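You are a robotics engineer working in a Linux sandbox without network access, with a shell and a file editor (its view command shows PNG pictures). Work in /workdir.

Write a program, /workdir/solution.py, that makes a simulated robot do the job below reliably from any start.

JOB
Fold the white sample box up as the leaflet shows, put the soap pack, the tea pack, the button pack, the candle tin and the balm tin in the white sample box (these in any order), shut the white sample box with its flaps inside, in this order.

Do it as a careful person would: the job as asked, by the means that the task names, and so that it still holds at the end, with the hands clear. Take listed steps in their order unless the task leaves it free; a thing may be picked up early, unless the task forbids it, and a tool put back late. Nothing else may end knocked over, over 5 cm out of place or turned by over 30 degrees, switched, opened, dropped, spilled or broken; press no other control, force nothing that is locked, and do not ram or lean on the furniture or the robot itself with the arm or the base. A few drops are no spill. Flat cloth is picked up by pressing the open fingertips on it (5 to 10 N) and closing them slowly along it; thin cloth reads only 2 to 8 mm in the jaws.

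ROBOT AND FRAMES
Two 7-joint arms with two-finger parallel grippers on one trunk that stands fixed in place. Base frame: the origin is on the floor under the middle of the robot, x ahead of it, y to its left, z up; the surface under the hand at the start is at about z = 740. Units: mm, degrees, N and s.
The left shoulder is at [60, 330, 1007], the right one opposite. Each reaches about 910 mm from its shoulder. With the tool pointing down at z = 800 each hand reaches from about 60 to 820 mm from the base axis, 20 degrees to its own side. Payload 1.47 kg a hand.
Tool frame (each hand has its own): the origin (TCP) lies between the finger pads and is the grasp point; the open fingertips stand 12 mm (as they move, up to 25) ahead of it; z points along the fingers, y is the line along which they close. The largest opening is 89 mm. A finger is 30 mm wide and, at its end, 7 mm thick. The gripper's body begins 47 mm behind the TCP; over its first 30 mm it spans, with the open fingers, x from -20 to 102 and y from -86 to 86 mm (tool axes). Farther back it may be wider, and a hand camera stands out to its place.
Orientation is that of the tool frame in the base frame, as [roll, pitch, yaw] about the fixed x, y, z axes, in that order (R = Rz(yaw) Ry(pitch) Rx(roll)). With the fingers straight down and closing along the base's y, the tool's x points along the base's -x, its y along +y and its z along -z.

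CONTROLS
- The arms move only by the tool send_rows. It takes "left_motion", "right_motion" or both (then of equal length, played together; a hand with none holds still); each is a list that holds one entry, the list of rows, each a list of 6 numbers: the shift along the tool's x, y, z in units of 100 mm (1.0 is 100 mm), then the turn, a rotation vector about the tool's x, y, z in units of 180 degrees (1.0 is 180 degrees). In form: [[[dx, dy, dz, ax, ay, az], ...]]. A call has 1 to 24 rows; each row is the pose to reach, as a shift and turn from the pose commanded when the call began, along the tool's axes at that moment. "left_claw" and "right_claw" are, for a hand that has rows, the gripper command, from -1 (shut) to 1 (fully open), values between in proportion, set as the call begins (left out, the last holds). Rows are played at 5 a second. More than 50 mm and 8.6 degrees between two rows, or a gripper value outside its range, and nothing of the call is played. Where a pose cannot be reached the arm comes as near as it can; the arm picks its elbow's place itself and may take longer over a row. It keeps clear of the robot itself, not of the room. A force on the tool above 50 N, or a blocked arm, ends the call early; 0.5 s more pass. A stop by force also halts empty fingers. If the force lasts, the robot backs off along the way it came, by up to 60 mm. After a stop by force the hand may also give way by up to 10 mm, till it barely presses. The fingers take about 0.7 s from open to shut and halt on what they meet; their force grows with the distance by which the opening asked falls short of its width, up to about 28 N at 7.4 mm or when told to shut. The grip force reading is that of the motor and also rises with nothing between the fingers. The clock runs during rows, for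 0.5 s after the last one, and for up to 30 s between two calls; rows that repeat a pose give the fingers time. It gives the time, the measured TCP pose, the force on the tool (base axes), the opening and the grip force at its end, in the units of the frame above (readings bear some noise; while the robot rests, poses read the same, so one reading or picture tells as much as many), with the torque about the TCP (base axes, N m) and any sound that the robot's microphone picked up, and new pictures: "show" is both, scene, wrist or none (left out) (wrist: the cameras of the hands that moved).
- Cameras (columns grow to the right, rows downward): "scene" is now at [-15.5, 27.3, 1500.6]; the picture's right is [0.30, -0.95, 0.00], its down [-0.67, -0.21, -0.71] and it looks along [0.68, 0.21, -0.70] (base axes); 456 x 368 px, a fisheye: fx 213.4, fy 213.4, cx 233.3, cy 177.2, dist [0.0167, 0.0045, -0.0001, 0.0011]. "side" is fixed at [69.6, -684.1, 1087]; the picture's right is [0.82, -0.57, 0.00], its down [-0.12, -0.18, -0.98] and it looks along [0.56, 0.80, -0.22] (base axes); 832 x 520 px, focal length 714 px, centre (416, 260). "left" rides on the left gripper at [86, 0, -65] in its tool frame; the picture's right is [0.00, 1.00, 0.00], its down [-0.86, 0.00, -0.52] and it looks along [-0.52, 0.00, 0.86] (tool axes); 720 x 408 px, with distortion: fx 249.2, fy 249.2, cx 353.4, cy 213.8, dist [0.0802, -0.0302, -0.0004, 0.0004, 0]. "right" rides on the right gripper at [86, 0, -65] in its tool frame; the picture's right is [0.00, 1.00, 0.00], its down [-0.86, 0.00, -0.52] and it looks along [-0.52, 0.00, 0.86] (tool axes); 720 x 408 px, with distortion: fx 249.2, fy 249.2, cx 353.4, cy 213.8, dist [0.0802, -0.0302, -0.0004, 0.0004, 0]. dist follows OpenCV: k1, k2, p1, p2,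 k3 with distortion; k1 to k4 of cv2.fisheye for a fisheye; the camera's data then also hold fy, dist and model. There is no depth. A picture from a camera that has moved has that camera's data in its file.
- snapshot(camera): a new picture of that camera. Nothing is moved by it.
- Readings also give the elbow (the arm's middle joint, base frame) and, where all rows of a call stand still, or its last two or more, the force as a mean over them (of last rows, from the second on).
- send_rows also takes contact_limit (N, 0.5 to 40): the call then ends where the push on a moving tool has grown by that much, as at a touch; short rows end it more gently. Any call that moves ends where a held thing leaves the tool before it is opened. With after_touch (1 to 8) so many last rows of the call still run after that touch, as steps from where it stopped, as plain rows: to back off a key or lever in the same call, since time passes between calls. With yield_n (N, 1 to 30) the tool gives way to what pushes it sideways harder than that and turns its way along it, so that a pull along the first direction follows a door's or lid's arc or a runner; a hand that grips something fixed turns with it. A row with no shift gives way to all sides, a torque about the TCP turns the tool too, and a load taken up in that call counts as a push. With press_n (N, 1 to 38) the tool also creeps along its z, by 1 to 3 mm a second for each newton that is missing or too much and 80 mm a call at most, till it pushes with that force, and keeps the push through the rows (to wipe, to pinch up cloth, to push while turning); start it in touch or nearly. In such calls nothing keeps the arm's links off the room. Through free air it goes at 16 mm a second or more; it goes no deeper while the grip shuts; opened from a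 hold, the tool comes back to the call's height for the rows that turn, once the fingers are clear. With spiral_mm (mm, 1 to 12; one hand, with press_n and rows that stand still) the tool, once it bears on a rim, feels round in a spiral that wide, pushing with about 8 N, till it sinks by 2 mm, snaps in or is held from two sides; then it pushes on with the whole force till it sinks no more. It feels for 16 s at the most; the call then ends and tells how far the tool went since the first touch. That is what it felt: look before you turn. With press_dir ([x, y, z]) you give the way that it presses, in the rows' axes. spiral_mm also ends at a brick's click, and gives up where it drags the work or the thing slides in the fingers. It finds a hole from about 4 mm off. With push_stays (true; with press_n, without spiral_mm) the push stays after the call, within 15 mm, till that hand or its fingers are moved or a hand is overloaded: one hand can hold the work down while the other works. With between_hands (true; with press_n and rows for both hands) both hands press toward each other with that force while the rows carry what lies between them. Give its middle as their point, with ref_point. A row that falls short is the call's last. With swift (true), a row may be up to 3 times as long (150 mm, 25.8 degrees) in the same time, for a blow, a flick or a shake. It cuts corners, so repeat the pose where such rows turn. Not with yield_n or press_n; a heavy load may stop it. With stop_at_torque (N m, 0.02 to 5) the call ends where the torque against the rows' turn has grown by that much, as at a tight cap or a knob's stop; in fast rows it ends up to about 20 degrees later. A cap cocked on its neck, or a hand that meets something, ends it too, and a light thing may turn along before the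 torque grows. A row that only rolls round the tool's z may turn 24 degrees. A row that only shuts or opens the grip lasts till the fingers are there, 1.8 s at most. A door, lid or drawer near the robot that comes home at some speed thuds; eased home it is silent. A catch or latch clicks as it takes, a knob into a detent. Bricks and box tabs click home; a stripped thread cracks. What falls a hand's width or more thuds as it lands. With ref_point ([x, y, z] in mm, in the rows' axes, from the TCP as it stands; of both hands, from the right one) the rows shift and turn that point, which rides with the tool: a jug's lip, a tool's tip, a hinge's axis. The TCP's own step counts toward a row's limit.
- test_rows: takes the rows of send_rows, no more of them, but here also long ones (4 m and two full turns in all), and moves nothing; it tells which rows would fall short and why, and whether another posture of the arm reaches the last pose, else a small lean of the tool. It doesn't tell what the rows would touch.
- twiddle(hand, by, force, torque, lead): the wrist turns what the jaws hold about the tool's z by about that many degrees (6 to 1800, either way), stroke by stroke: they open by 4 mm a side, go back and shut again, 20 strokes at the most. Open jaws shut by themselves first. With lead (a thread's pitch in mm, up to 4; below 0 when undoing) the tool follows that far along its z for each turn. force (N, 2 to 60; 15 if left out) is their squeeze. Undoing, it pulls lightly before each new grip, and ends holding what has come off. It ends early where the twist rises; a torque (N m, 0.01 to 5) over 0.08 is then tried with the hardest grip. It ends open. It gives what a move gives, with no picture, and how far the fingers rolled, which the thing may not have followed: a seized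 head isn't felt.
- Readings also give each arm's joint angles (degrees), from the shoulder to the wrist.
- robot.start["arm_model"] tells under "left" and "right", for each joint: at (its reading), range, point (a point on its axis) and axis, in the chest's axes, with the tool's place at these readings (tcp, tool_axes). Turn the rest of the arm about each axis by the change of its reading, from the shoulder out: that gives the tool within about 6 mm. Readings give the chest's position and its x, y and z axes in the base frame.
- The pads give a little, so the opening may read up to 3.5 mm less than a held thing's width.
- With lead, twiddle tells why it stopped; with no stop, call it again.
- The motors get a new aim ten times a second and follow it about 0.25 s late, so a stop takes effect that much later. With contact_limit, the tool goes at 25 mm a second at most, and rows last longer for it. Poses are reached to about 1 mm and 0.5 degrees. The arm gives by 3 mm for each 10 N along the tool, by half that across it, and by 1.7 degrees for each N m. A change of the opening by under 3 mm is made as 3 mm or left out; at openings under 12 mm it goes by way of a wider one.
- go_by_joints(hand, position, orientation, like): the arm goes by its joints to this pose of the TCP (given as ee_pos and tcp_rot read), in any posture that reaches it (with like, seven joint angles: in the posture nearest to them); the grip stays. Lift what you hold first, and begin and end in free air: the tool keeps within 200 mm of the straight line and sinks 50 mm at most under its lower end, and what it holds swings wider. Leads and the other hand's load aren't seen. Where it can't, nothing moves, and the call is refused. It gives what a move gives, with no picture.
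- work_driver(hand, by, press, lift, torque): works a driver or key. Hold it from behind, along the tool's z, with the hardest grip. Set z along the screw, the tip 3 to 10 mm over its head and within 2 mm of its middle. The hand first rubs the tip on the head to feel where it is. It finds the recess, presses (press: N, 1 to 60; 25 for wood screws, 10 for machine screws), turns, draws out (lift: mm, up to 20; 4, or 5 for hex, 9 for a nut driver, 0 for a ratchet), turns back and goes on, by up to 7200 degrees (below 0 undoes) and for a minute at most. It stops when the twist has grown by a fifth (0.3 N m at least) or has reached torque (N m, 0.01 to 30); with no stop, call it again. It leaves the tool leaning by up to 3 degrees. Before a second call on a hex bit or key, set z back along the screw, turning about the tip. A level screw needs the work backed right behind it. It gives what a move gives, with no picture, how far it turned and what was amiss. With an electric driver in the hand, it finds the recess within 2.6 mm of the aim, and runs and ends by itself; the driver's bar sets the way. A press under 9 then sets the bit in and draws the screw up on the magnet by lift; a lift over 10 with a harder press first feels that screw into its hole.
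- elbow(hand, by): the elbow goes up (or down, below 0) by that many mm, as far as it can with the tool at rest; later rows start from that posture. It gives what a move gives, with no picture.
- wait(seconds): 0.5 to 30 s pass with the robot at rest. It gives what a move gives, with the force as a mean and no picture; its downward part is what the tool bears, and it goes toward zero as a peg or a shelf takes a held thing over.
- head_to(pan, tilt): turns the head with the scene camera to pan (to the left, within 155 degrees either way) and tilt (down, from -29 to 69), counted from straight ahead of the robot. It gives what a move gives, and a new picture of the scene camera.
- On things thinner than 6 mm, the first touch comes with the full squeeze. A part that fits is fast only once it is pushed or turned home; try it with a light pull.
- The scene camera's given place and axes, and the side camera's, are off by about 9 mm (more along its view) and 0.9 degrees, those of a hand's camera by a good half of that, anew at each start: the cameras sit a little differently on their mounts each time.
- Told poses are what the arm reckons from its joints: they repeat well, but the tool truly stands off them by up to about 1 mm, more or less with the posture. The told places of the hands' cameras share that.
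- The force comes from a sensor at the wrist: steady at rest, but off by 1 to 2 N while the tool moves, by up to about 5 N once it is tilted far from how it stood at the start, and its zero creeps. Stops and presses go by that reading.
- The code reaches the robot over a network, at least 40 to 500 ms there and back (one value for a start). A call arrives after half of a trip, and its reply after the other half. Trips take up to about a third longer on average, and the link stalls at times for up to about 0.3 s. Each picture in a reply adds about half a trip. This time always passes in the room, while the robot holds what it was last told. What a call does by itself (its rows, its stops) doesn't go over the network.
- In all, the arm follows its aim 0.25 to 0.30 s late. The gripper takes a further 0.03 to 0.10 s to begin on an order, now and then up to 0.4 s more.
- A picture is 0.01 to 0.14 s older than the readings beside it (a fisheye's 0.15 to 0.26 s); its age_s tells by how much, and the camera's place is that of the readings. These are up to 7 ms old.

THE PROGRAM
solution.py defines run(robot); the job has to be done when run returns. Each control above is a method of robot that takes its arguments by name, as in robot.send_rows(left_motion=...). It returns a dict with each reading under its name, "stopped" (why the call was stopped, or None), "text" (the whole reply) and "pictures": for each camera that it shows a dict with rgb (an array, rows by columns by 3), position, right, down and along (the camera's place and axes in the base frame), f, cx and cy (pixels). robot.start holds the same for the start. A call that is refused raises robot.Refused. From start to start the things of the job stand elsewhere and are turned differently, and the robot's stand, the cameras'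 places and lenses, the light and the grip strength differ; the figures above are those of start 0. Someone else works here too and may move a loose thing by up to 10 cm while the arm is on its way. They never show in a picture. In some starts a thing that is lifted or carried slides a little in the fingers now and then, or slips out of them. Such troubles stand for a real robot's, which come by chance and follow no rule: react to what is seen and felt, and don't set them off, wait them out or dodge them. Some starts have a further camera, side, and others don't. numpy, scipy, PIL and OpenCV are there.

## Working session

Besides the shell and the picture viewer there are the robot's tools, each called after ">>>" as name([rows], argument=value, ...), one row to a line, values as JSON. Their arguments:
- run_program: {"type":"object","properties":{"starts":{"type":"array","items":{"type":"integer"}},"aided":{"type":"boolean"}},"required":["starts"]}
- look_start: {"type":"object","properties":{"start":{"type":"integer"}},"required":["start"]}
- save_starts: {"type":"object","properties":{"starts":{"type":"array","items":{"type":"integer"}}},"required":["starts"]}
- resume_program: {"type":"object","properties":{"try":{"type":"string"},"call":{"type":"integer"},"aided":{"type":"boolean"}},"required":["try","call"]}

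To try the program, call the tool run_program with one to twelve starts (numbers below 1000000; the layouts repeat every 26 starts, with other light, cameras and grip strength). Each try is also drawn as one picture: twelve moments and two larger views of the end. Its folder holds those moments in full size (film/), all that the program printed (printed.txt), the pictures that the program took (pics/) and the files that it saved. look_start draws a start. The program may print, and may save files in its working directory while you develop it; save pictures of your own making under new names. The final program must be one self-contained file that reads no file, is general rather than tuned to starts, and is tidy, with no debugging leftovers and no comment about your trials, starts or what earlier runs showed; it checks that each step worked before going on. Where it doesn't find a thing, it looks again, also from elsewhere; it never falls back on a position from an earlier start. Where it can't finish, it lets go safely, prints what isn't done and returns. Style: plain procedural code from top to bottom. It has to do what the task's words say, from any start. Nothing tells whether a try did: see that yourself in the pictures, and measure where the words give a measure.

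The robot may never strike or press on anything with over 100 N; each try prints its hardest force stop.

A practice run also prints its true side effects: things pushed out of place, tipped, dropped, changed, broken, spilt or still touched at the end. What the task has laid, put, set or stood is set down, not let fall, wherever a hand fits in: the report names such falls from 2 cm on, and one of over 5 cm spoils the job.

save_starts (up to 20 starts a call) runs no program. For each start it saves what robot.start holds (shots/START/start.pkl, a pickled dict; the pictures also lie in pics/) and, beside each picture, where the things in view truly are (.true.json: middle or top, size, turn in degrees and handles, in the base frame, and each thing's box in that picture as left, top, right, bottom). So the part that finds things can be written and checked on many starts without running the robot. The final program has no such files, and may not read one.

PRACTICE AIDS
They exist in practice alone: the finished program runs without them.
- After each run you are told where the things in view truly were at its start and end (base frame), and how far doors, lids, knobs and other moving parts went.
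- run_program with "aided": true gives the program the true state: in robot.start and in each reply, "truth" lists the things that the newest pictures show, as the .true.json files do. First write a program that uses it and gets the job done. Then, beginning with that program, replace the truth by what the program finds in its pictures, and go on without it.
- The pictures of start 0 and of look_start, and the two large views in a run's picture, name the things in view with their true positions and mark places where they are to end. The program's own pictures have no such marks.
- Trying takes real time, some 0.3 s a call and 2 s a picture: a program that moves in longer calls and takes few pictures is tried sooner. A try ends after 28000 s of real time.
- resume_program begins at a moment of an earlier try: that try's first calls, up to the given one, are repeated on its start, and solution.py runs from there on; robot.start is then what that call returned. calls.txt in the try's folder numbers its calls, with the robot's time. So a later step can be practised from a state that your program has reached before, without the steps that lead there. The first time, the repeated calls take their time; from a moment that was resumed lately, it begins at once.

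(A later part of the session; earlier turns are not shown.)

>>> run_program(starts=[149,150,151,152,153,154,155,156,157,158,159,166])

```text
start 149: the program ran to its end; ended at 965 s after 497 calls; force stops 0; side effects: none; picture: runs/117_start149/film.png
truly, at the start (base frame, mm): white sample box middle [512.0, 206.0, 741.0], turned 79.0 degrees; soap pack middle [614.0, -21.0, 749.0], turned 106.0 degrees; white sample box inside top [510.0, 206.0, 743.0], turned 79.0 degrees; tea pack middle [721.0, -146.0, 749.0], turned -15.0 degrees; button pack middle [856.0, -34.0, 748.0], turned -15.0 degrees; candle tin middle [710.0, 9.0, 749.0], turned -138.0 degrees; balm tin middle [511.0, -23.0, 749.0], turned -115.0 degrees; white sample box back wall middle [410.0, 226.0, 741.0], turned to -0.0 degrees (shut 90.0, open 0.0); white sample box left back ear middle [389.0, 115.0, 741.0], turned to 0.0 degrees (shut 90.0, open 0.0); white sample box left side middle [490.0, 95.0, 741.0], turned to -0.0 degrees (shut 90.0, open 0.0); white sample box lid middle [314.0, 245.0, 741.0], turned to -0.0 degrees (shut 90.0, open 0.0); white sample box left lid wing middle [291.0, 146.0, 741.0], turned to 0.0 degrees (shut 90.0, open 0.0); white sample box right back ear middle [433.0, 337.0, 741.0], turned to 0.0 degrees (shut 90.0, open 0.0); white sample box right side middle [534.0, 317.0, 741.0], turned to -0.0 degrees (shut 90.0, open 0.0); white sample box right lid wing middle [331.0, 346.0, 741.0], turned to 0.0 degrees (shut 90.0, open 0.0); white sample box front wall middle [613.0, 186.0, 741.0], turned to -0.0 degrees (shut 90.0, open 0.0)
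truly, at the end (base frame, mm): white sample box middle [467.0, -137.0, 741.0], turned 0.0 degrees; soap pack middle [412.0, -161.0, 752.0], turned 90.0 degrees; white sample box inside top [467.0, -135.0, 743.0], turned 0.0 degrees; tea pack middle [520.0, -159.0, 752.0], turned -90.0 degrees; button pack middle [463.0, -159.0, 751.0], turned 0.0 degrees; candle tin middle [433.0, -100.0, 752.0], turned -177.0 degrees; balm tin middle [499.0, -99.0, 752.0], turned -152.0 degrees; white sample box wall top middle [467.0, -211.0, 795.0], turned to 89.6 degrees (shut 90.0, open 0.0); white sample box right front ear middle [524.0, -211.0, 768.0], turned to 89.6 degrees (shut 90.0, open 0.0); white sample box front wall middle [467.0, -214.0, 768.0], turned to 89.5 degrees (shut 90.0, open 0.0); white sample box inner wall middle [467.0, -207.0, 768.0], turned to 89.6 degrees (shut 90.0, open 0.0); white sample box lid flap middle [467.0, -203.0, 766.0], turned to 87.3 degrees (shut 90.0, open 0.0); white sample box lid middle [467.0, -132.0, 791.0], turned to 92.8 degrees (shut 90.0, open 0.0); white sample box left front ear middle [409.0, -210.0, 768.0], turned to 89.6 degrees (shut 90.0, open 0.0); white sample box right lid wing middle [548.0, -134.0, 771.0], turned to 91.0 degrees (shut 90.0, open 0.0); white sample box right side middle [553.0, -137.0, 768.0], turned to 89.5 degrees (shut 90.0, open 0.0)
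truly, parts that move: white sample box back wall turns from 90 (shut) to 0 (open) degrees: -0 at the start, -0.5 to 90.5 on the way, 89.8 at the end; white sample box left back ear turns from 90 (shut) to 0 (open) degrees: 0 at the start, -31.3 to 151.9 on the way, 89.6 at the end; white sample box left side turns from 90 (shut) to 0 (open) degrees: -0 at the start, -0 to 147.6 on the way, 89.5 at the end; white sample box lid turns from 90 (shut) to 0 (open) degrees: -0 at the start, -0.4 to 92.8 on the way, 92.8 at the end; white sample box left lid wing turns from 90 (shut) to 0 (open) degrees: 0 at the start, 0 to 150.3 on the way, 89.3 at the end; white sample box right back ear turns from 90 (shut) to 0 (open) degrees: 0 at the start, -27.9 to 152.4 on the way, 89.6 at the end; white sample box right side turns from 90 (shut) to 0 (open) degrees: -0 at the start, -0 to 146.7 on the way, 89.5 at the end; white sample box right lid wing turns from 90 (shut) to 0 (open) degrees: 0 at the start, 0 to 152.9 on the way, 91 at the end
The box is folded, packed and shut.

start 150: the program ran to its end; ended at 1079 s after 536 calls; force stops 0; side effects: none; picture: runs/117_start150/film.png
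truly, at the start (base frame, mm): white sample box middle [644.0, 177.0, 741.0], turned 21.0 degrees; soap pack middle [541.0, -59.0, 749.0], turned -9.0 degrees; white sample box inside top [643.0, 178.0, 743.0], turned 21.0 degrees; tea pack middle [739.0, -214.0, 749.0], turned 103.0 degrees; button pack middle [777.0, -21.0, 748.0], turned 60.0 degrees; candle tin middle [733.0, -104.0, 749.0], turned 44.0 degrees; balm tin middle [639.0, -105.0, 749.0], turned -160.0 degrees; white sample box left back ear middle [501.0, 232.0, 741.0], turned to 0.0 degrees (shut 90.0, open 0.0); white sample box left side middle [538.0, 136.0, 741.0], turned to -0.0 degrees (shut 90.0, open 0.0); white sample box left lid wing middle [475.0, 331.0, 741.0], turned to 0.0 degrees (shut 90.0, open 0.0); white sample box left front ear middle [575.0, 40.0, 741.0], turned to -0.0 degrees (shut 90.0, open 0.0); white sample box back wall middle [607.0, 273.0, 741.0], turned to -0.0 degrees (shut 90.0, open 0.0); white sample box lid middle [571.0, 365.0, 741.0], turned to 0.0 degrees (shut 90.0, open 0.0); white sample box front wall middle [681.0, 80.0, 741.0], turned to -0.0 degrees (shut 90.0, open 0.0); white sample box wall top middle [692.0, 53.0, 741.0], turned to -0.0 degrees (shut 90.0, open 0.0); white sample box lid flap middle [538.0, 452.0, 741.0], turned to 0.0 degrees (shut 90.0, open 0.0)
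truly, at the end (base frame, mm): white sample box middle [469.0, -139.0, 741.0], turned 0.0 degrees; soap pack middle [416.0, -162.0, 752.0], turned -90.0 degrees; white sample box inside top [469.0, -137.0, 743.0], turned 0.0 degrees; tea pack middle [524.0, -161.0, 752.0], turned 90.0 degrees; button pack middle [466.0, -161.0, 751.0], turned 1.0 degrees; candle tin middle [436.0, -101.0, 752.0], turned 15.0 degrees; balm tin middle [500.0, -100.0, 752.0], turned 177.0 degrees; white sample box wall top middle [469.0, -212.0, 795.0], turned to 89.3 degrees (shut 90.0, open 0.0); white sample box right front ear middle [527.0, -212.0, 768.0], turned to 89.6 degrees (shut 90.0, open 0.0); white sample box front wall middle [469.0, -215.0, 768.0], turned to 89.5 degrees (shut 90.0, open 0.0); white sample box inner wall middle [469.0, -208.0, 768.0], turned to 89.9 degrees (shut 90.0, open 0.0); white sample box lid flap middle [469.0, -205.0, 767.0], turned to 87.7 degrees (shut 90.0, open 0.0); white sample box lid middle [469.0, -133.0, 792.0], turned to 92.4 degrees (shut 90.0, open 0.0); white sample box left front ear middle [412.0, -213.0, 768.0], turned to 89.6 degrees (shut 90.0, open 0.0); white sample box right lid wing middle [551.0, -135.0, 771.0], turned to 89.8 degrees (shut 90.0, open 0.0); white sample box right side middle [555.0, -138.0, 768.0], turned to 89.5 degrees (shut 90.0, open 0.0)
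truly, parts that move: white sample box left back ear turns from 90 (shut) to 0 (open) degrees: 0 at the start, -28 to 152 on the way, 89.6 at the end; white sample box left side turns from 90 (shut) to 0 (open) degrees: -0 at the start, -0 to 146.9 on the way, 89.5 at the end; white sample box left lid wing turns from 90 (shut) to 0 (open) degrees: 0 at the start, 0 to 149.3 on the way, 88.7 at the end; white sample box left front ear turns from 90 (shut) to 0 (open) degrees: -0 at the start, -28.1 to 151.6 on the way, 89.6 at the end; white sample box back wall turns from 90 (shut) to 0 (open) degrees: -0 at the start, -0.2 to 90.5 on the way, 89.8 at the end; white sample box lid turns from 90 (shut) to 0 (open) degrees: 0 at the start, -0.2 to 92.4 on the way, 92.4 at the end; white sample box front wall turns from 90 (shut) to 0 (open) degrees: -0 at the start, -0.1 to 89.9 on the way, 89.5 at the end; white sample box wall top turns from 90 (shut) to 0 (open) degrees: -0 at the start, -0 to 97.3 on the way, 89.3 at the end
The box is folded, packed and shut.

start 151: the program ran to its end; ended at 1016 s after 492 calls; force stops 0; side effects: none; picture: runs/117_start151/film.png
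truly, at the start (base frame, mm): white sample box middle [454.0, 133.0, 741.0], turned 20.0 degrees; soap pack middle [844.0, -120.0, 749.0], turned -5.0 degrees; white sample box inside top [453.0, 135.0, 743.0], turned 20.0 degrees; tea pack middle [633.0, -15.0, 749.0], turned -52.0 degrees; button pack middle [807.0, 49.0, 748.0], turned 71.0 degrees; candle tin middle [589.0, -104.0, 749.0], turned 157.0 degrees; balm tin middle [720.0, 42.0, 749.0], turned -170.0 degrees; white sample box right back ear middle [524.0, 269.0, 741.0], turned to 0.0 degrees (shut 90.0, open 0.0); white sample box right lid wing middle [479.0, 361.0, 741.0], turned to 0.0 degrees (shut 90.0, open 0.0); white sample box back wall middle [418.0, 230.0, 741.0], turned to -0.0 degrees (shut 90.0, open 0.0); white sample box lid middle [384.0, 322.0, 741.0], turned to 0.0 degrees (shut 90.0, open 0.0); white sample box right side middle [560.0, 172.0, 741.0], turned to -0.0 degrees (shut 90.0, open 0.0); white sample box inner wall middle [510.0, -19.0, 741.0], turned to -0.0 degrees (shut 90.0, open 0.0); white sample box lid flap middle [352.0, 410.0, 741.0], turned to 0.0 degrees (shut 90.0, open 0.0); white sample box left front ear middle [384.0, -2.0, 741.0], turned to -0.0 degrees (shut 90.0, open 0.0); white sample box wall top middle [500.0, 8.0, 741.0], turned to -0.0 degrees (shut 90.0, open 0.0)
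truly, at the end (base frame, mm): white sample box middle [469.0, -138.0, 741.0], turned 1.0 degrees; soap pack middle [412.0, -162.0, 752.0], turned -90.0 degrees; white sample box inside top [469.0, -136.0, 743.0], turned 1.0 degrees; tea pack middle [521.0, -159.0, 752.0], turned -90.0 degrees; button pack middle [465.0, -160.0, 751.0], turned 0.0 degrees; candle tin middle [435.0, -100.0, 752.0], turned 129.0 degrees; balm tin middle [500.0, -100.0, 752.0], turned 150.0 degrees; white sample box wall top middle [469.0, -211.0, 794.0], turned to 91.1 degrees (shut 90.0, open 0.0); white sample box right front ear middle [527.0, -211.0, 768.0], turned to 89.6 degrees (shut 90.0, open 0.0); white sample box front wall middle [469.0, -215.0, 768.0], turned to 89.5 degrees (shut 90.0, open 0.0); white sample box lid flap middle [469.0, -203.0, 771.0], turned to 87.0 degrees (shut 90.0, open 0.0); white sample box inner wall middle [469.0, -208.0, 768.0], turned to 88.1 degrees (shut 90.0, open 0.0); white sample box lid middle [469.0, -131.0, 794.0], turned to 92.8 degrees (shut 90.0, open 0.0); white sample box left front ear middle [412.0, -212.0, 768.0], turned to 89.6 degrees (shut 90.0, open 0.0); white sample box right lid wing middle [551.0, -133.0, 774.0], turned to 89.0 degrees (shut 90.0, open 0.0); white sample box right side middle [555.0, -137.0, 768.0], turned to 89.5 degrees (shut 90.0, open 0.0)
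truly, parts that move: white sample box right back ear turns from 90 (shut) to 0 (open) degrees: 0 at the start, -27.9 to 151.9 on the way, 89.5 at the end; white sample box right lid wing turns from 90 (shut) to 0 (open) degrees: 0 at the start, 0 to 149.7 on the way, 89 at the end; white sample box back wall turns from 90 (shut) to 0 (open) degrees: -0 at the start, -0.2 to 90.5 on the way, 87.6 at the end; white sample box lid turns from 90 (shut) to 0 (open) degrees: 0 at the start, -0.3 to 92.8 on the way, 92.8 at the end; white sample box right side turns from 90 (shut) to 0 (open) degrees: -0 at the start, -0 to 146.8 on the way, 89.5 at the end; white sample box inner wall turns from 90 (shut) to 0 (open) degrees: -0 at the start, -0 to 108.9 on the way, 88.1 at the end; white sample box lid flap turns from 90 (shut) to 0 (open) degrees: 0 at the start, 0 to 130.3 on the way, 87 at the end; white sample box left front ear turns from 90 (shut) to 0 (open) degrees: -0 at the start, -27.9 to 149.7 on the way, 89.6 at the end
The box is folded, packed and shut.

start 152: the program ran to its end; ended at 938 s after 497 calls; force stops 0; side effects: none; picture: runs/117_start152/film.png
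truly, at the start (base frame, mm): white sample box middle [576.0, 212.0, 742.0], turned -20.0 degrees; soap pack middle [505.0, -79.0, 749.0], turned 52.0 degrees; white sample box inside top [576.0, 214.0, 743.0], turned -20.0 degrees; tea pack middle [462.0, -229.0, 749.0], turned 2.0 degrees; button pack middle [590.0, -180.0, 748.0], turned -13.0 degrees; candle tin middle [677.0, -170.0, 749.0], turned -35.0 degrees; balm tin middle [630.0, -75.0, 749.0], turned 88.0 degrees; white sample box left front ear middle [435.0, 154.0, 741.0], turned to 0.0 degrees (shut 90.0, open 0.0); white sample box inner wall middle [521.0, 59.0, 741.0], turned to 0.0 degrees (shut 90.0, open 0.0); white sample box wall top middle [531.0, 87.0, 741.0], turned to 0.0 degrees (shut 90.0, open 0.0); white sample box front wall middle [541.0, 115.0, 741.0], turned to 0.0 degrees (shut 90.0, open 0.0); white sample box left side middle [469.0, 250.0, 742.0], turned to 0.0 degrees (shut 90.0, open 0.0); white sample box right front ear middle [648.0, 78.0, 741.0], turned to -0.0 degrees (shut 90.0, open 0.0); white sample box left back ear middle [504.0, 347.0, 742.0], turned to 0.0 degrees (shut 90.0, open 0.0)
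truly, at the end (base frame, mm): white sample box middle [468.0, -135.0, 741.0], turned 0.0 degrees; soap pack middle [413.0, -156.0, 752.0], turned -90.0 degrees; white sample box inside top [468.0, -134.0, 743.0], turned 0.0 degrees; tea pack middle [521.0, -156.0, 752.0], turned -90.0 degrees; button pack middle [464.0, -158.0, 751.0], turned 0.0 degrees; candle tin middle [433.0, -97.0, 752.0], turned -54.0 degrees; balm tin middle [501.0, -98.0, 752.0], turned 63.0 degrees; white sample box wall top middle [468.0, -209.0, 794.0], turned to 90.8 degrees (shut 90.0, open 0.0); white sample box right front ear middle [525.0, -209.0, 768.0], turned to 89.6 degrees (shut 90.0, open 0.0); white sample box lid flap middle [468.0, -201.0, 773.0], turned to 87.5 degrees (shut 90.0, open 0.0); white sample box front wall middle [468.0, -212.0, 768.0], turned to 89.5 degrees (shut 90.0, open 0.0); white sample box inner wall middle [468.0, -205.0, 768.0], turned to 88.5 degrees (shut 90.0, open 0.0); white sample box lid middle [468.0, -128.0, 795.0], turned to 92.2 degrees (shut 90.0, open 0.0); white sample box left front ear middle [411.0, -209.0, 768.0], turned to 89.6 degrees (shut 90.0, open 0.0); white sample box right lid wing middle [550.0, -132.0, 774.0], turned to 89.5 degrees (shut 90.0, open 0.0); white sample box right side middle [555.0, -135.0, 768.0], turned to 89.5 degrees (shut 90.0, open 0.0)
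truly, parts that move: white sample box left front ear turns from 90 (shut) to 0 (open) degrees: 0 at the start, -28.6 to 150.8 on the way, 89.6 at the end; white sample box inner wall turns from 90 (shut) to 0 (open) degrees: 0 at the start, 0 to 108.7 on the way, 88.5 at the end; white sample box wall top turns from 90 (shut) to 0 (open) degrees: 0 at the start, 0 to 97.3 on the way, 90.8 at the end; white sample box front wall turns from 90 (shut) to 0 (open) degrees: 0 at the start, 0 to 89.9 on the way, 89.5 at the end; white sample box left side turns from 90 (shut) to 0 (open) degrees: 0 at the start, 0 to 147 on the way, 89.5 at the end; white sample box right front ear turns from 90 (shut) to 0 (open) degrees: -0 at the start, -27.9 to 150 on the way, 89.6 at the end; white sample box left back ear turns from 90 (shut) to 0 (open) degrees: 0 at the start, -28.5 to 153.4 on the way, 89.5 at the end; white sample box left lid wing turns from 90 (shut) to 0 (open) degrees: 0 at the start, 0 to 148.9 on the way, 88.3 at the end
The box is folded, packed and shut.

start 153: the program ran to its end; ended at 1122 s after 480 calls; force stops 0; side effects: none; picture: runs/117_start153/film.png
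truly, at the start (base frame, mm): white sample box middle [630.0, 327.0, 741.0], turned -2.0 degrees; soap pack middle [554.0, -50.0, 749.0], turned 7.0 degrees; white sample box inside top [630.0, 328.0, 743.0], turned -2.0 degrees; tea pack middle [517.0, 39.0, 749.0], turned 47.0 degrees; button pack middle [732.0, -71.0, 748.0], turned 163.0 degrees; candle tin middle [493.0, 156.0, 749.0], turned -40.0 degrees; balm tin middle [636.0, 77.0, 749.0], turned 42.0 degrees; white sample box left side middle [517.0, 330.0, 741.0], turned to -0.0 degrees (shut 90.0, open 0.0); white sample box left front ear middle [514.0, 228.0, 741.0], turned to -0.0 degrees (shut 90.0, open 0.0); white sample box left back ear middle [520.0, 433.0, 741.0], turned to 0.0 degrees (shut 90.0, open 0.0); white sample box front wall middle [627.0, 224.0, 741.0], turned to -0.0 degrees (shut 90.0, open 0.0); white sample box wall top middle [626.0, 194.0, 741.0], turned to -0.0 degrees (shut 90.0, open 0.0); white sample box back wall middle [633.0, 430.0, 741.0], turned to -0.0 degrees (shut 90.0, open 0.0); white sample box inner wall middle [625.0, 164.0, 741.0], turned to -0.0 degrees (shut 90.0, open 0.0); white sample box left lid wing middle [534.0, 534.0, 741.0], turned to 0.0 degrees (shut 90.0, open 0.0); white sample box lid middle [637.0, 528.0, 741.0], turned to 0.0 degrees (shut 90.0, open 0.0)
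truly, at the end (base frame, mm): white sample box middle [470.0, -136.0, 741.0], turned 0.0 degrees; soap pack middle [413.0, -159.0, 752.0], turned -91.0 degrees; white sample box inside top [470.0, -134.0, 743.0], turned 0.0 degrees; tea pack middle [522.0, -159.0, 752.0], turned -90.0 degrees; button pack middle [465.0, -157.0, 751.0], turned 180.0 degrees; candle tin middle [435.0, -98.0, 752.0], turned -96.0 degrees; balm tin middle [501.0, -99.0, 752.0], turned -5.0 degrees; white sample box wall top middle [470.0, -209.0, 794.0], turned to 92.4 degrees (shut 90.0, open 0.0); white sample box right front ear middle [528.0, -209.0, 768.0], turned to 89.6 degrees (shut 90.0, open 0.0); white sample box front wall middle [470.0, -213.0, 768.0], turned to 89.5 degrees (shut 90.0, open 0.0); white sample box lid flap middle [470.0, -201.0, 771.0], turned to 86.7 degrees (shut 90.0, open 0.0); white sample box inner wall middle [470.0, -206.0, 768.0], turned to 86.8 degrees (shut 90.0, open 0.0); white sample box lid middle [470.0, -129.0, 794.0], turned to 93.1 degrees (shut 90.0, open 0.0); white sample box left front ear middle [413.0, -209.0, 768.0], turned to 89.6 degrees (shut 90.0, open 0.0); white sample box right lid wing middle [552.0, -132.0, 773.0], turned to 90.9 degrees (shut 90.0, open 0.0); white sample box right side middle [557.0, -136.0, 768.0], turned to 89.8 degrees (shut 90.0, open 0.0)
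truly, parts that move: white sample box left side turns from 90 (shut) to 0 (open) degrees: -0 at the start, -0 to 147.5 on the way, 89.6 at the end; white sample box left front ear turns from 90 (shut) to 0 (open) degrees: -0 at the start, -30.5 to 152.3 on the way, 89.6 at the end; white sample box left back ear turns from 90 (shut) to 0 (open) degrees: 0 at the start, -30.5 to 151.7 on the way, 89.5 at the end; white sample box front wall turns from 90 (shut) to 0 (open) degrees: -0 at the start, -0 to 89.9 on the way, 89.5 at the end; white sample box wall top turns from 90 (shut) to 0 (open) degrees: -0 at the start, -0 to 97.3 on the way, 92.4 at the end; white sample box back wall turns from 90 (shut) to 0 (open) degrees: -0 at the start, -0.2 to 90.5 on the way, 87.7 at the end; white sample box inner wall turns from 90 (shut) to 0 (open) degrees: -0 at the start, -0 to 109 on the way, 86.8 at the end; white sample box left lid wing turns from 90 (shut) to 0 (open) degrees: 0 at the start, 0 to 149.4 on the way, 88.9 at the end
The box is folded, packed and shut.

start 154: the program ran to its end; ended at 1057 s after 537 calls; force stops 0; side effects: none; picture: runs/117_start154/film.png
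truly, at the start (base frame, mm): white sample box middle [506.0, 137.0, 741.0], turned 87.0 degrees; soap pack middle [679.0, -45.0, 749.0], turned 53.0 degrees; white sample box inside top [504.0, 138.0, 743.0], turned 87.0 degrees; tea pack middle [696.0, -135.0, 749.0], turned 176.0 degrees; button pack middle [558.0, -48.0, 748.0], turned 172.0 degrees; candle tin middle [718.0, -206.0, 749.0], turned 18.0 degrees; balm tin middle [768.0, 165.0, 749.0], turned -88.0 degrees; white sample box right back ear middle [410.0, 256.0, 741.0], turned to 0.0 degrees (shut 90.0, open 0.0); white sample box back wall middle [403.0, 143.0, 741.0], turned to -0.0 degrees (shut 90.0, open 0.0); white sample box right lid wing middle [307.0, 251.0, 741.0], turned to 0.0 degrees (shut 90.0, open 0.0); white sample box right side middle [512.0, 250.0, 741.0], turned to -0.0 degrees (shut 90.0, open 0.0); white sample box lid middle [305.0, 149.0, 741.0], turned to -0.0 degrees (shut 90.0, open 0.0); cap rail middle [694.0, -705.0, 749.0], turned -179.0 degrees; white sample box left back ear middle [397.0, 30.0, 741.0], turned to 0.0 degrees (shut 90.0, open 0.0); white sample box lid flap middle [212.0, 154.0, 741.0], turned to -0.0 degrees (shut 90.0, open 0.0); white sample box left lid wing middle [296.0, 47.0, 741.0], turned to 0.0 degrees (shut 90.0, open 0.0)
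truly, at the end (base frame, mm): white sample box middle [469.0, -136.0, 741.0], turned 1.0 degrees; soap pack middle [414.0, -156.0, 752.0], turned -89.0 degrees; white sample box inside top [469.0, -135.0, 743.0], turned 1.0 degrees; tea pack middle [524.0, -159.0, 752.0], turned 91.0 degrees; button pack middle [467.0, -158.0, 751.0], turned -179.0 degrees; candle tin middle [435.0, -100.0, 752.0], turned -8.0 degrees; balm tin middle [502.0, -98.0, 752.0], turned -126.0 degrees; white sample box wall top middle [470.0, -210.0, 795.0], turned to 89.8 degrees (shut 90.0, open 0.0); white sample box right front ear middle [527.0, -209.0, 768.0], turned to 89.6 degrees (shut 90.0, open 0.0); white sample box front wall middle [470.0, -213.0, 768.0], turned to 89.5 degrees (shut 90.0, open 0.0); white sample box inner wall middle [470.0, -206.0, 768.0], turned to 89.5 degrees (shut 90.0, open 0.0); white sample box lid flap middle [470.0, -202.0, 768.0], turned to 88.2 degrees (shut 90.0, open 0.0); white sample box lid middle [469.0, -131.0, 792.0], turned to 92.0 degrees (shut 90.0, open 0.0); white sample box left front ear middle [412.0, -211.0, 768.0], turned to 89.6 degrees (shut 90.0, open 0.0); white sample box right lid wing middle [551.0, -133.0, 772.0], turned to 90.1 degrees (shut 90.0, open 0.0); white sample box right side middle [555.0, -135.0, 768.0], turned to 89.8 degrees (shut 90.0, open 0.0)
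truly, parts that move: white sample box right back ear turns from 90 (shut) to 0 (open) degrees: 0 at the start, -42.4 to 150.7 on the way, 89.6 at the end; white sample box back wall turns from 90 (shut) to 0 (open) degrees: -0 at the start, -0.2 to 90.5 on the way, 89.7 at the end; white sample box right lid wing turns from 90 (shut) to 0 (open) degrees: 0 at the start, 0 to 151.6 on the way, 90.1 at the end; white sample box right side turns from 90 (shut) to 0 (open) degrees: -0 at the start, -0 to 150.4 on the way, 89.8 at the end; white sample box lid turns from 90 (shut) to 0 (open) degrees: -0 at the start, -0.4 to 92 on the way, 92 at the end; white sample box left back ear turns from 90 (shut) to 0 (open) degrees: 0 at the start, -27.9 to 153.3 on the way, 89.6 at the end; white sample box lid flap turns from 90 (shut) to 0 (open) degrees: -0 at the start, -0.1 to 130.1 on the way, 88.2 at the end; white sample box left lid wing turns from 90 (shut) to 0 (open) degrees: 0 at the start, 0 to 147.6 on the way, 88 at the end
The box is folded, packed and shut.

start 155: the program ran to its end; ended at 952 s after 467 calls; force stops 0; side effects: none; picture: runs/117_start155/film.png
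truly, at the start (base frame, mm): white sample box middle [548.0, 236.0, 741.0], turned 52.0 degrees; soap pack middle [640.0, -122.0, 749.0], turned 145.0 degrees; white sample box inside top [547.0, 237.0, 743.0], turned 52.0 degrees; tea pack middle [702.0, -276.0, 749.0], turned 94.0 degrees; button pack middle [755.0, -52.0, 748.0], turned -139.0 degrees; candle tin middle [672.0, -38.0, 749.0], turned 127.0 degrees; balm tin middle [549.0, -148.0, 749.0], turned -169.0 degrees; white sample box left side middle [479.0, 146.0, 741.0], turned to -0.0 degrees (shut 90.0, open 0.0); white sample box left back ear middle [398.0, 209.0, 741.0], turned to 0.0 degrees (shut 90.0, open 0.0); white sample box left front ear middle [560.0, 83.0, 741.0], turned to -0.0 degrees (shut 90.0, open 0.0); white sample box back wall middle [466.0, 299.0, 741.0], turned to -0.0 degrees (shut 90.0, open 0.0); white sample box front wall middle [630.0, 172.0, 741.0], turned to -0.0 degrees (shut 90.0, open 0.0); white sample box left lid wing middle [324.0, 280.0, 741.0], turned to 0.0 degrees (shut 90.0, open 0.0); white sample box wall top middle [653.0, 154.0, 741.0], turned to -0.0 degrees (shut 90.0, open 0.0); white sample box inner wall middle [677.0, 136.0, 741.0], turned to -0.0 degrees (shut 90.0, open 0.0); white sample box lid middle [389.0, 359.0, 741.0], turned to 0.0 degrees (shut 90.0, open 0.0)
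truly, at the end (base frame, mm): white sample box middle [468.0, -138.0, 741.0], turned 0.0 degrees; soap pack middle [411.0, -162.0, 752.0], turned 90.0 degrees; white sample box inside top [468.0, -137.0, 743.0], turned 0.0 degrees; tea pack middle [519.0, -160.0, 752.0], turned 90.0 degrees; button pack middle [465.0, -161.0, 751.0], turned 179.0 degrees; candle tin middle [434.0, -101.0, 752.0], turned 94.0 degrees; balm tin middle [499.0, -101.0, 752.0], turned 168.0 degrees; white sample box wall top middle [468.0, -212.0, 795.0], turned to 89.1 degrees (shut 90.0, open 0.0); white sample box right front ear middle [526.0, -211.0, 768.0], turned to 89.6 degrees (shut 90.0, open 0.0); white sample box front wall middle [468.0, -215.0, 768.0], turned to 89.5 degrees (shut 90.0, open 0.0); white sample box inner wall middle [468.0, -208.0, 768.0], turned to 90.2 degrees (shut 90.0, open 0.0); white sample box lid flap middle [468.0, -204.0, 767.0], turned to 87.6 degrees (shut 90.0, open 0.0); white sample box lid middle [468.0, -133.0, 792.0], turned to 92.6 degrees (shut 90.0, open 0.0); white sample box left front ear middle [411.0, -212.0, 768.0], turned to 89.6 degrees (shut 90.0, open 0.0); white sample box right lid wing middle [550.0, -135.0, 771.0], turned to 89.6 degrees (shut 90.0, open 0.0); white sample box right side middle [554.0, -138.0, 768.0], turned to 89.5 degrees (shut 90.0, open 0.0)
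truly, parts that move: white sample box left side turns from 90 (shut) to 0 (open) degrees: -0 at the start, -0 to 147.2 on the way, 89.5 at the end; white sample box left back ear turns from 90 (shut) to 0 (open) degrees: 0 at the start, -29.5 to 153.4 on the way, 89.6 at the end; white sample box left front ear turns from 90 (shut) to 0 (open) degrees: -0 at the start, -29.6 to 151.8 on the way, 89.6 at the end; white sample box back wall turns from 90 (shut) to 0 (open) degrees: -0 at the start, -0.5 to 90.5 on the way, 89.8 at the end; white sample box front wall turns from 90 (shut) to 0 (open) degrees: -0 at the start, -0.1 to 90 on the way, 89.5 at the end; white sample box left lid wing turns from 90 (shut) to 0 (open) degrees: 0 at the start, 0 to 147 on the way, 88 at the end; white sample box wall top turns from 90 (shut) to 0 (open) degrees: -0 at the start, -0 to 97.3 on the way, 89.1 at the end; white sample box inner wall turns from 90 (shut) to 0 (open) degrees: -0 at the start, -0 to 106.7 on the way, 90.2 at the end
The box is folded, packed and shut.

start 156: the program ran to its end; ended at 974 s after 502 calls; force stops 0; side effects: none; picture: runs/117_start156/film.png
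truly, at the start (base frame, mm): white sample box middle [523.0, 194.0, 741.0], turned 32.0 degrees; soap pack middle [717.0, -232.0, 749.0], turned 29.0 degrees; white sample box inside top [522.0, 196.0, 743.0], turned 32.0 degrees; tea pack middle [599.0, -151.0, 749.0], turned 70.0 degrees; button pack middle [734.0, -95.0, 748.0], turned -170.0 degrees; candle tin middle [638.0, -11.0, 749.0], turned -125.0 degrees; balm tin middle [478.0, -43.0, 749.0], turned -56.0 degrees; white sample box left side middle [427.0, 134.0, 741.0], turned to -0.0 degrees (shut 90.0, open 0.0); white sample box left back ear middle [373.0, 222.0, 741.0], turned to 0.0 degrees (shut 90.0, open 0.0); white sample box back wall middle [468.0, 282.0, 741.0], turned to -0.0 degrees (shut 90.0, open 0.0); white sample box left front ear middle [481.0, 47.0, 741.0], turned to -0.0 degrees (shut 90.0, open 0.0); white sample box left lid wing middle [328.0, 314.0, 741.0], turned to 0.0 degrees (shut 90.0, open 0.0); white sample box front wall middle [577.0, 107.0, 741.0], turned to -0.0 degrees (shut 90.0, open 0.0); white sample box lid middle [416.0, 365.0, 741.0], turned to 0.0 degrees (shut 90.0, open 0.0); white sample box wall top middle [593.0, 81.0, 741.0], turned to -0.0 degrees (shut 90.0, open 0.0); white sample box right side middle [619.0, 254.0, 741.0], turned to -0.0 degrees (shut 90.0, open 0.0)
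truly, at the end (base frame, mm): white sample box middle [470.0, -139.0, 741.0], turned 1.0 degrees; soap pack middle [414.0, -162.0, 752.0], turned -89.0 degrees; white sample box inside top [470.0, -137.0, 743.0], turned 1.0 degrees; tea pack middle [524.0, -160.0, 752.0], turned -89.0 degrees; button pack middle [466.0, -161.0, 751.0], turned -179.0 degrees; candle tin middle [436.0, -102.0, 752.0], turned -166.0 degrees; balm tin middle [501.0, -100.0, 752.0], turned -93.0 degrees; white sample box wall top middle [472.0, -212.0, 795.0], turned to 89.9 degrees (shut 90.0, open 0.0); white sample box right front ear middle [529.0, -211.0, 768.0], turned to 89.6 degrees (shut 90.0, open 0.0); white sample box front wall middle [472.0, -216.0, 768.0], turned to 89.5 degrees (shut 90.0, open 0.0); white sample box inner wall middle [471.0, -209.0, 768.0], turned to 89.3 degrees (shut 90.0, open 0.0); white sample box lid flap middle [471.0, -205.0, 766.0], turned to 86.7 degrees (shut 90.0, open 0.0); white sample box left front ear middle [414.0, -214.0, 768.0], turned to 89.6 degrees (shut 90.0, open 0.0); white sample box lid middle [470.0, -133.0, 791.0], turned to 93.3 degrees (shut 90.0, open 0.0); white sample box right lid wing middle [551.0, -134.0, 771.0], turned to 92.8 degrees (shut 90.0, open 0.0); white sample box right side middle [557.0, -137.0, 768.0], turned to 89.6 degrees (shut 90.0, open 0.0)
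truly, parts that move: white sample box left side turns from 90 (shut) to 0 (open) degrees: -0 at the start, -0 to 148.5 on the way, 89.6 at the end; white sample box left back ear turns from 90 (shut) to 0 (open) degrees: 0 at the start, -35.3 to 153.6 on the way, 89.6 at the end; white sample box back wall turns from 90 (shut) to 0 (open) degrees: -0 at the start, -0.4 to 90.5 on the way, 89.3 at the end; white sample box left front ear turns from 90 (shut) to 0 (open) degrees: -0 at the start, -35.3 to 151.2 on the way, 89.6 at the end; white sample box left lid wing turns from 90 (shut) to 0 (open) degrees: 0 at the start, 0 to 148.3 on the way, 88.1 at the end; white sample box front wall turns from 90 (shut) to 0 (open) degrees: -0 at the start, -0.1 to 90.5 on the way, 89.5 at the end; white sample box lid turns from 90 (shut) to 0 (open) degrees: 0 at the start, -0.4 to 93.3 on the way, 93.3 at the end; white sample box wall top turns from 90 (shut) to 0 (open) degrees: -0 at the start, -0 to 97.5 on the way, 89.9 at the end
The box is folded, packed and shut.

start 157: the program ran to its end; ended at 992 s after 485 calls; force stops 0; side effects: none; picture: runs/117_start157/film.png
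truly, at the start (base frame, mm): white sample box middle [481.0, 86.0, 741.0], turned 37.0 degrees; soap pack middle [500.0, -311.0, 749.0], turned 89.0 degrees; white sample box inside top [480.0, 87.0, 743.0], turned 37.0 degrees; tea pack middle [569.0, -201.0, 749.0], turned 1.0 degrees; button pack middle [488.0, -161.0, 748.0], turned 42.0 degrees; candle tin middle [693.0, -176.0, 749.0], turned -100.0 degrees; balm tin middle [339.0, -158.0, 749.0], turned -31.0 degrees; white sample box back wall middle [418.0, 168.0, 741.0], turned to -0.0 degrees (shut 90.0, open 0.0); white sample box left side middle [391.0, 18.0, 741.0], turned to -0.0 degrees (shut 90.0, open 0.0); white sample box left back ear middle [329.0, 99.0, 741.0], turned to 0.0 degrees (shut 90.0, open 0.0); white sample box front wall middle [544.0, 4.0, 741.0], turned to -0.0 degrees (shut 90.0, open 0.0); white sample box right side middle [571.0, 155.0, 741.0], turned to -0.0 degrees (shut 90.0, open 0.0); white sample box right back ear middle [509.0, 236.0, 741.0], turned to 0.0 degrees (shut 90.0, open 0.0); white sample box wall top middle [562.0, -20.0, 741.0], turned to -0.0 degrees (shut 90.0, open 0.0); white sample box left front ear middle [453.0, -64.0, 741.0], turned to -0.0 degrees (shut 90.0, open 0.0); white sample box lid middle [359.0, 246.0, 741.0], turned to 0.0 degrees (shut 90.0, open 0.0)
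truly, at the end (base frame, mm): white sample box middle [462.0, -138.0, 741.0], turned 0.0 degrees; soap pack middle [407.0, -160.0, 752.0], turned 90.0 degrees; white sample box inside top [462.0, -136.0, 743.0], turned 0.0 degrees; tea pack middle [516.0, -160.0, 752.0], turned -90.0 degrees; button pack middle [458.0, -159.0, 751.0], turned 0.0 degrees; candle tin middle [431.0, -101.0, 752.0], turned -117.0 degrees; balm tin middle [495.0, -100.0, 752.0], turned -63.0 degrees; white sample box wall top middle [462.0, -211.0, 795.0], turned to 89.0 degrees (shut 90.0, open 0.0); white sample box right front ear middle [520.0, -211.0, 768.0], turned to 89.6 degrees (shut 90.0, open 0.0); white sample box front wall middle [462.0, -214.0, 768.0], turned to 89.5 degrees (shut 90.0, open 0.0); white sample box inner wall middle [462.0, -207.0, 768.0], turned to 90.2 degrees (shut 90.0, open 0.0); white sample box lid flap middle [462.0, -204.0, 766.0], turned to 87.5 degrees (shut 90.0, open 0.0); white sample box lid middle [462.0, -132.0, 791.0], turned to 92.6 degrees (shut 90.0, open 0.0); white sample box left front ear middle [405.0, -211.0, 768.0], turned to 89.6 degrees (shut 90.0, open 0.0); white sample box right lid wing middle [545.0, -135.0, 771.0], turned to 89.5 degrees (shut 90.0, open 0.0); white sample box right side middle [549.0, -138.0, 768.0], turned to 89.5 degrees (shut 90.0, open 0.0)
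truly, parts that move: white sample box back wall turns from 90 (shut) to 0 (open) degrees: -0 at the start, -0.2 to 90.5 on the way, 89.8 at the end; white sample box left side turns from 90 (shut) to 0 (open) degrees: -0 at the start, -0 to 146.6 on the way, 89.5 at the end; white sample box left back ear turns from 90 (shut) to 0 (open) degrees: 0 at the start, -27.9 to 152.6 on the way, 89.6 at the end; white sample box front wall turns from 90 (shut) to 0 (open) degrees: -0 at the start, -0.1 to 90.5 on the way, 89.5 at the end; white sample box right side turns from 90 (shut) to 0 (open) degrees: -0 at the start, -0 to 146.9 on the way, 89.5 at the end; white sample box right back ear turns from 90 (shut) to 0 (open) degrees: 0 at the start, -27.9 to 152.4 on the way, 89.6 at the end; white sample box wall top turns from 90 (shut) to 0 (open) degrees: -0 at the start, -0 to 97.9 on the way, 89 at the end; white sample box left front ear turns from 90 (shut) to 0 (open) degrees: -0 at the start, -27.9 to 151.7 on the way, 89.6 at the end
The box is folded, packed and shut.

start 158: the program ran to its end; ended at 1093 s after 531 calls; force stops 0; side effects: none; picture: runs/117_start158/film.png
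truly, at the start (base frame, mm): white sample box middle [526.0, 308.0, 741.0], turned 76.0 degrees; soap pack middle [533.0, 99.0, 749.0], turned 114.0 degrees; white sample box inside top [524.0, 308.0, 743.0], turned 76.0 degrees; tea pack middle [625.0, -1.0, 749.0], turned -108.0 degrees; button pack middle [730.0, 57.0, 748.0], turned 46.0 degrees; candle tin middle [731.0, -41.0, 749.0], turned 116.0 degrees; balm tin middle [840.0, -19.0, 749.0], turned 24.0 degrees; white sample box right side middle [552.0, 418.0, 741.0], turned to -0.0 degrees (shut 90.0, open 0.0); white sample box right back ear middle [453.0, 442.0, 741.0], turned to 0.0 degrees (shut 90.0, open 0.0); white sample box back wall middle [425.0, 332.0, 741.0], turned to -0.0 degrees (shut 90.0, open 0.0); white sample box right front ear middle [652.0, 394.0, 741.0], turned to -0.0 degrees (shut 90.0, open 0.0); white sample box front wall middle [626.0, 284.0, 741.0], turned to -0.0 degrees (shut 90.0, open 0.0); white sample box right lid wing middle [351.0, 455.0, 741.0], turned to 0.0 degrees (shut 90.0, open 0.0); white sample box lid middle [330.0, 355.0, 741.0], turned to -0.0 degrees (shut 90.0, open 0.0); white sample box left side middle [499.0, 198.0, 741.0], turned to -0.0 degrees (shut 90.0, open 0.0); white sample box wall top middle [655.0, 277.0, 741.0], turned to -0.0 degrees (shut 90.0, open 0.0)
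truly, at the end (base frame, mm): white sample box middle [469.0, -137.0, 741.0], turned 1.0 degrees; soap pack middle [416.0, -163.0, 752.0], turned 91.0 degrees; white sample box inside top [469.0, -135.0, 743.0], turned 1.0 degrees; tea pack middle [524.0, -157.0, 752.0], turned 92.0 degrees; button pack middle [467.0, -160.0, 751.0], turned 1.0 degrees; candle tin middle [436.0, -101.0, 752.0], turned 81.0 degrees; balm tin middle [501.0, -97.0, 752.0], turned 3.0 degrees; white sample box wall top middle [470.0, -210.0, 795.0], turned to 88.4 degrees (shut 90.0, open 0.0); white sample box right front ear middle [528.0, -209.0, 768.0], turned to 89.6 degrees (shut 90.0, open 0.0); white sample box front wall middle [470.0, -214.0, 768.0], turned to 89.5 degrees (shut 90.0, open 0.0); white sample box inner wall middle [470.0, -206.0, 769.0], turned to 90.9 degrees (shut 90.0, open 0.0); white sample box lid flap middle [470.0, -203.0, 769.0], turned to 88.7 degrees (shut 90.0, open 0.0); white sample box lid middle [468.0, -132.0, 793.0], turned to 91.5 degrees (shut 90.0, open 0.0); white sample box left front ear middle [413.0, -211.0, 768.0], turned to 89.6 degrees (shut 90.0, open 0.0); white sample box right lid wing middle [551.0, -133.0, 772.0], turned to 88.0 degrees (shut 90.0, open 0.0); white sample box right side middle [555.0, -135.0, 768.0], turned to 89.4 degrees (shut 90.0, open 0.0)
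truly, parts that move: white sample box right side turns from 90 (shut) to 0 (open) degrees: -0 at the start, -0 to 146.9 on the way, 89.4 at the end; white sample box right back ear turns from 90 (shut) to 0 (open) degrees: 0 at the start, -27.9 to 152.6 on the way, 89.6 at the end; white sample box back wall turns from 90 (shut) to 0 (open) degrees: -0 at the start, -0.2 to 90.5 on the way, 89.9 at the end; white sample box right front ear turns from 90 (shut) to 0 (open) degrees: -0 at the start, -27.9 to 149.9 on the way, 89.6 at the end; white sample box front wall turns from 90 (shut) to 0 (open) degrees: -0 at the start, -0 to 90 on the way, 89.5 at the end; white sample box right lid wing turns from 90 (shut) to 0 (open) degrees: 0 at the start, 0 to 147.5 on the way, 88 at the end; white sample box lid turns from 90 (shut) to 0 (open) degrees: -0 at the start, -0.4 to 91.5 on the way, 91.5 at the end; white sample box left side turns from 90 (shut) to 0 (open) degrees: -0 at the start, -0 to 146.7 on the way, 89.4 at the end
Trouble: a hand ran into something
The box is folded, packed and shut.

start 159: the program ran to its end; ended at 945 s after 487 calls; force stops 0; side effects: none; picture: runs/117_start159/film.png
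truly, at the start (base frame, mm): white sample box middle [539.0, 283.0, 741.0], turned 17.0 degrees; soap pack middle [488.0, -35.0, 749.0], turned 130.0 degrees; white sample box inside top [539.0, 285.0, 743.0], turned 17.0 degrees; tea pack middle [567.0, 32.0, 749.0], turned 94.0 degrees; button pack middle [523.0, -159.0, 748.0], turned -22.0 degrees; candle tin middle [724.0, 69.0, 749.0], turned 140.0 degrees; balm tin middle [640.0, -55.0, 749.0], turned -164.0 degrees; white sample box left side middle [431.0, 251.0, 741.0], turned to -0.0 degrees (shut 90.0, open 0.0); white sample box left back ear middle [402.0, 349.0, 741.0], turned to 0.0 degrees (shut 90.0, open 0.0); white sample box left front ear middle [460.0, 152.0, 741.0], turned to -0.0 degrees (shut 90.0, open 0.0); white sample box inner wall middle [586.0, 127.0, 741.0], turned to -0.0 degrees (shut 90.0, open 0.0); white sample box back wall middle [510.0, 382.0, 741.0], turned to -0.0 degrees (shut 90.0, open 0.0); white sample box wall top middle [577.0, 155.0, 741.0], turned to -0.0 degrees (shut 90.0, open 0.0); white sample box front wall middle [569.0, 184.0, 741.0], turned to -0.0 degrees (shut 90.0, open 0.0); white sample box left lid wing middle [383.0, 450.0, 741.0], turned to 0.0 degrees (shut 90.0, open 0.0); white sample box lid middle [482.0, 476.0, 741.0], turned to 0.0 degrees (shut 90.0, open 0.0)
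truly, at the end (base frame, mm): white sample box middle [466.0, -137.0, 741.0], turned -1.0 degrees; soap pack middle [411.0, -161.0, 752.0], turned 89.0 degrees; white sample box inside top [466.0, -135.0, 743.0], turned -1.0 degrees; tea pack middle [520.0, -161.0, 752.0], turned 89.0 degrees; button pack middle [463.0, -159.0, 751.0], turned -1.0 degrees; candle tin middle [433.0, -100.0, 752.0], turned 110.0 degrees; balm tin middle [499.0, -101.0, 752.0], turned 169.0 degrees; white sample box wall top middle [466.0, -211.0, 795.0], turned to 88.9 degrees (shut 90.0, open 0.0); white sample box right front ear middle [523.0, -211.0, 768.0], turned to 89.6 degrees (shut 90.0, open 0.0); white sample box front wall middle [466.0, -214.0, 768.0], turned to 89.5 degrees (shut 90.0, open 0.0); white sample box inner wall middle [466.0, -207.0, 769.0], turned to 90.3 degrees (shut 90.0, open 0.0); white sample box lid flap middle [466.0, -203.0, 769.0], turned to 88.7 degrees (shut 90.0, open 0.0); white sample box lid middle [466.0, -132.0, 793.0], turned to 91.5 degrees (shut 90.0, open 0.0); white sample box left front ear middle [408.0, -210.0, 768.0], turned to 89.6 degrees (shut 90.0, open 0.0); white sample box right lid wing middle [549.0, -136.0, 773.0], turned to 89.5 degrees (shut 90.0, open 0.0); white sample box right side middle [553.0, -138.0, 768.0], turned to 89.4 degrees (shut 90.0, open 0.0)
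truly, parts that move: white sample box left side turns from 90 (shut) to 0 (open) degrees: -0 at the start, -0 to 145.7 on the way, 89.4 at the end; white sample box left back ear turns from 90 (shut) to 0 (open) degrees: 0 at the start, -26.2 to 151.5 on the way, 89.6 at the end; white sample box left front ear turns from 90 (shut) to 0 (open) degrees: -0 at the start, -26.2 to 150.4 on the way, 89.6 at the end; white sample box inner wall turns from 90 (shut) to 0 (open) degrees: -0 at the start, -0 to 109.5 on the way, 90.3 at the end; white sample box back wall turns from 90 (shut) to 0 (open) degrees: -0 at the start, -0.2 to 90.5 on the way, 89.9 at the end; white sample box wall top turns from 90 (shut) to 0 (open) degrees: -0 at the start, -0 to 97.8 on the way, 88.9 at the end; white sample box front wall turns from 90 (shut) to 0 (open) degrees: -0 at the start, -0 to 90.5 on the way, 89.5 at the end; white sample box left lid wing turns from 90 (shut) to 0 (open) degrees: 0 at the start, 0 to 146.7 on the way, 88 at the end
The box is folded, packed and shut.

start 166: the program ran to its end; ended at 999 s after 479 calls; force stops 0; side effects: none; picture: runs/117_start166/film.png
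truly, at the start (base frame, mm): white sample box middle [627.0, 169.0, 741.0], turned 2.0 degrees; soap pack middle [575.0, -106.0, 749.0], turned -172.0 degrees; white sample box inside top [627.0, 170.0, 743.0], turned 2.0 degrees; tea pack middle [785.0, -136.0, 749.0], turned 125.0 degrees; button pack middle [669.0, -118.0, 748.0], turned 119.0 degrees; candle tin middle [871.0, -163.0, 749.0], turned -139.0 degrees; balm tin middle [611.0, -195.0, 749.0], turned 92.0 degrees; white sample box left back ear middle [511.0, 267.0, 741.0], turned to 0.0 degrees (shut 90.0, open 0.0); white sample box left side middle [514.0, 164.0, 741.0], turned to -0.0 degrees (shut 90.0, open 0.0); white sample box back wall middle [623.0, 272.0, 741.0], turned to -0.0 degrees (shut 90.0, open 0.0); white sample box left lid wing middle [517.0, 369.0, 741.0], turned to 0.0 degrees (shut 90.0, open 0.0); white sample box left front ear middle [519.0, 62.0, 741.0], turned to -0.0 degrees (shut 90.0, open 0.0); white sample box lid middle [620.0, 370.0, 741.0], turned to 0.0 degrees (shut 90.0, open 0.0); white sample box front wall middle [632.0, 65.0, 741.0], turned to -0.0 degrees (shut 90.0, open 0.0); white sample box wall top middle [633.0, 36.0, 741.0], turned to -0.0 degrees (shut 90.0, open 0.0); white sample box right back ear middle [736.0, 276.0, 741.0], turned to 0.0 degrees (shut 90.0, open 0.0)
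truly, at the end (base frame, mm): white sample box middle [465.0, -136.0, 741.0], turned 0.0 degrees; soap pack middle [410.0, -158.0, 752.0], turned 91.0 degrees; white sample box inside top [465.0, -134.0, 743.0], turned 0.0 degrees; tea pack middle [520.0, -159.0, 752.0], turned 90.0 degrees; button pack middle [462.0, -158.0, 751.0], turned -179.0 degrees; candle tin middle [434.0, -101.0, 752.0], turned -141.0 degrees; balm tin middle [497.0, -98.0, 752.0], turned 75.0 degrees; white sample box wall top middle [466.0, -209.0, 795.0], turned to 90.4 degrees (shut 90.0, open 0.0); white sample box right front ear middle [523.0, -209.0, 768.0], turned to 89.6 degrees (shut 90.0, open 0.0); white sample box front wall middle [466.0, -213.0, 768.0], turned to 89.5 degrees (shut 90.0, open 0.0); white sample box inner wall middle [466.0, -205.0, 768.0], turned to 88.8 degrees (shut 90.0, open 0.0); white sample box lid flap middle [466.0, -202.0, 769.0], turned to 88.3 degrees (shut 90.0, open 0.0); white sample box lid middle [465.0, -130.0, 793.0], turned to 91.9 degrees (shut 90.0, open 0.0); white sample box left front ear middle [408.0, -209.0, 768.0], turned to 89.6 degrees (shut 90.0, open 0.0); white sample box right lid wing middle [548.0, -133.0, 772.0], turned to 88.7 degrees (shut 90.0, open 0.0); white sample box right side middle [552.0, -135.0, 768.0], turned to 89.4 degrees (shut 90.0, open 0.0)
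truly, parts that move: white sample box left back ear turns from 90 (shut) to 0 (open) degrees: 0 at the start, -27.9 to 153.2 on the way, 89.6 at the end; white sample box left side turns from 90 (shut) to 0 (open) degrees: -0 at the start, -0 to 146.6 on the way, 89.4 at the end; white sample box back wall turns from 90 (shut) to 0 (open) degrees: -0 at the start, -0.2 to 90.5 on the way, 89.6 at the end; white sample box left lid wing turns from 90 (shut) to 0 (open) degrees: 0 at the start, 0 to 147.9 on the way, 88 at the end; white sample box left front ear turns from 90 (shut) to 0 (open) degrees: -0 at the start, -27.9 to 149.6 on the way, 89.6 at the end; white sample box lid turns from 90 (shut) to 0 (open) degrees: 0 at the start, -0.4 to 91.9 on the way, 91.9 at the end; white sample box front wall turns from 90 (shut) to 0 (open) degrees: -0 at the start, -0.1 to 90 on the way, 89.5 at the end; white sample box wall top turns from 90 (shut) to 0 (open) degrees: -0 at the start, -0 to 97.3 on the way, 90.4 at the end
The box is folded, packed and shut.
```

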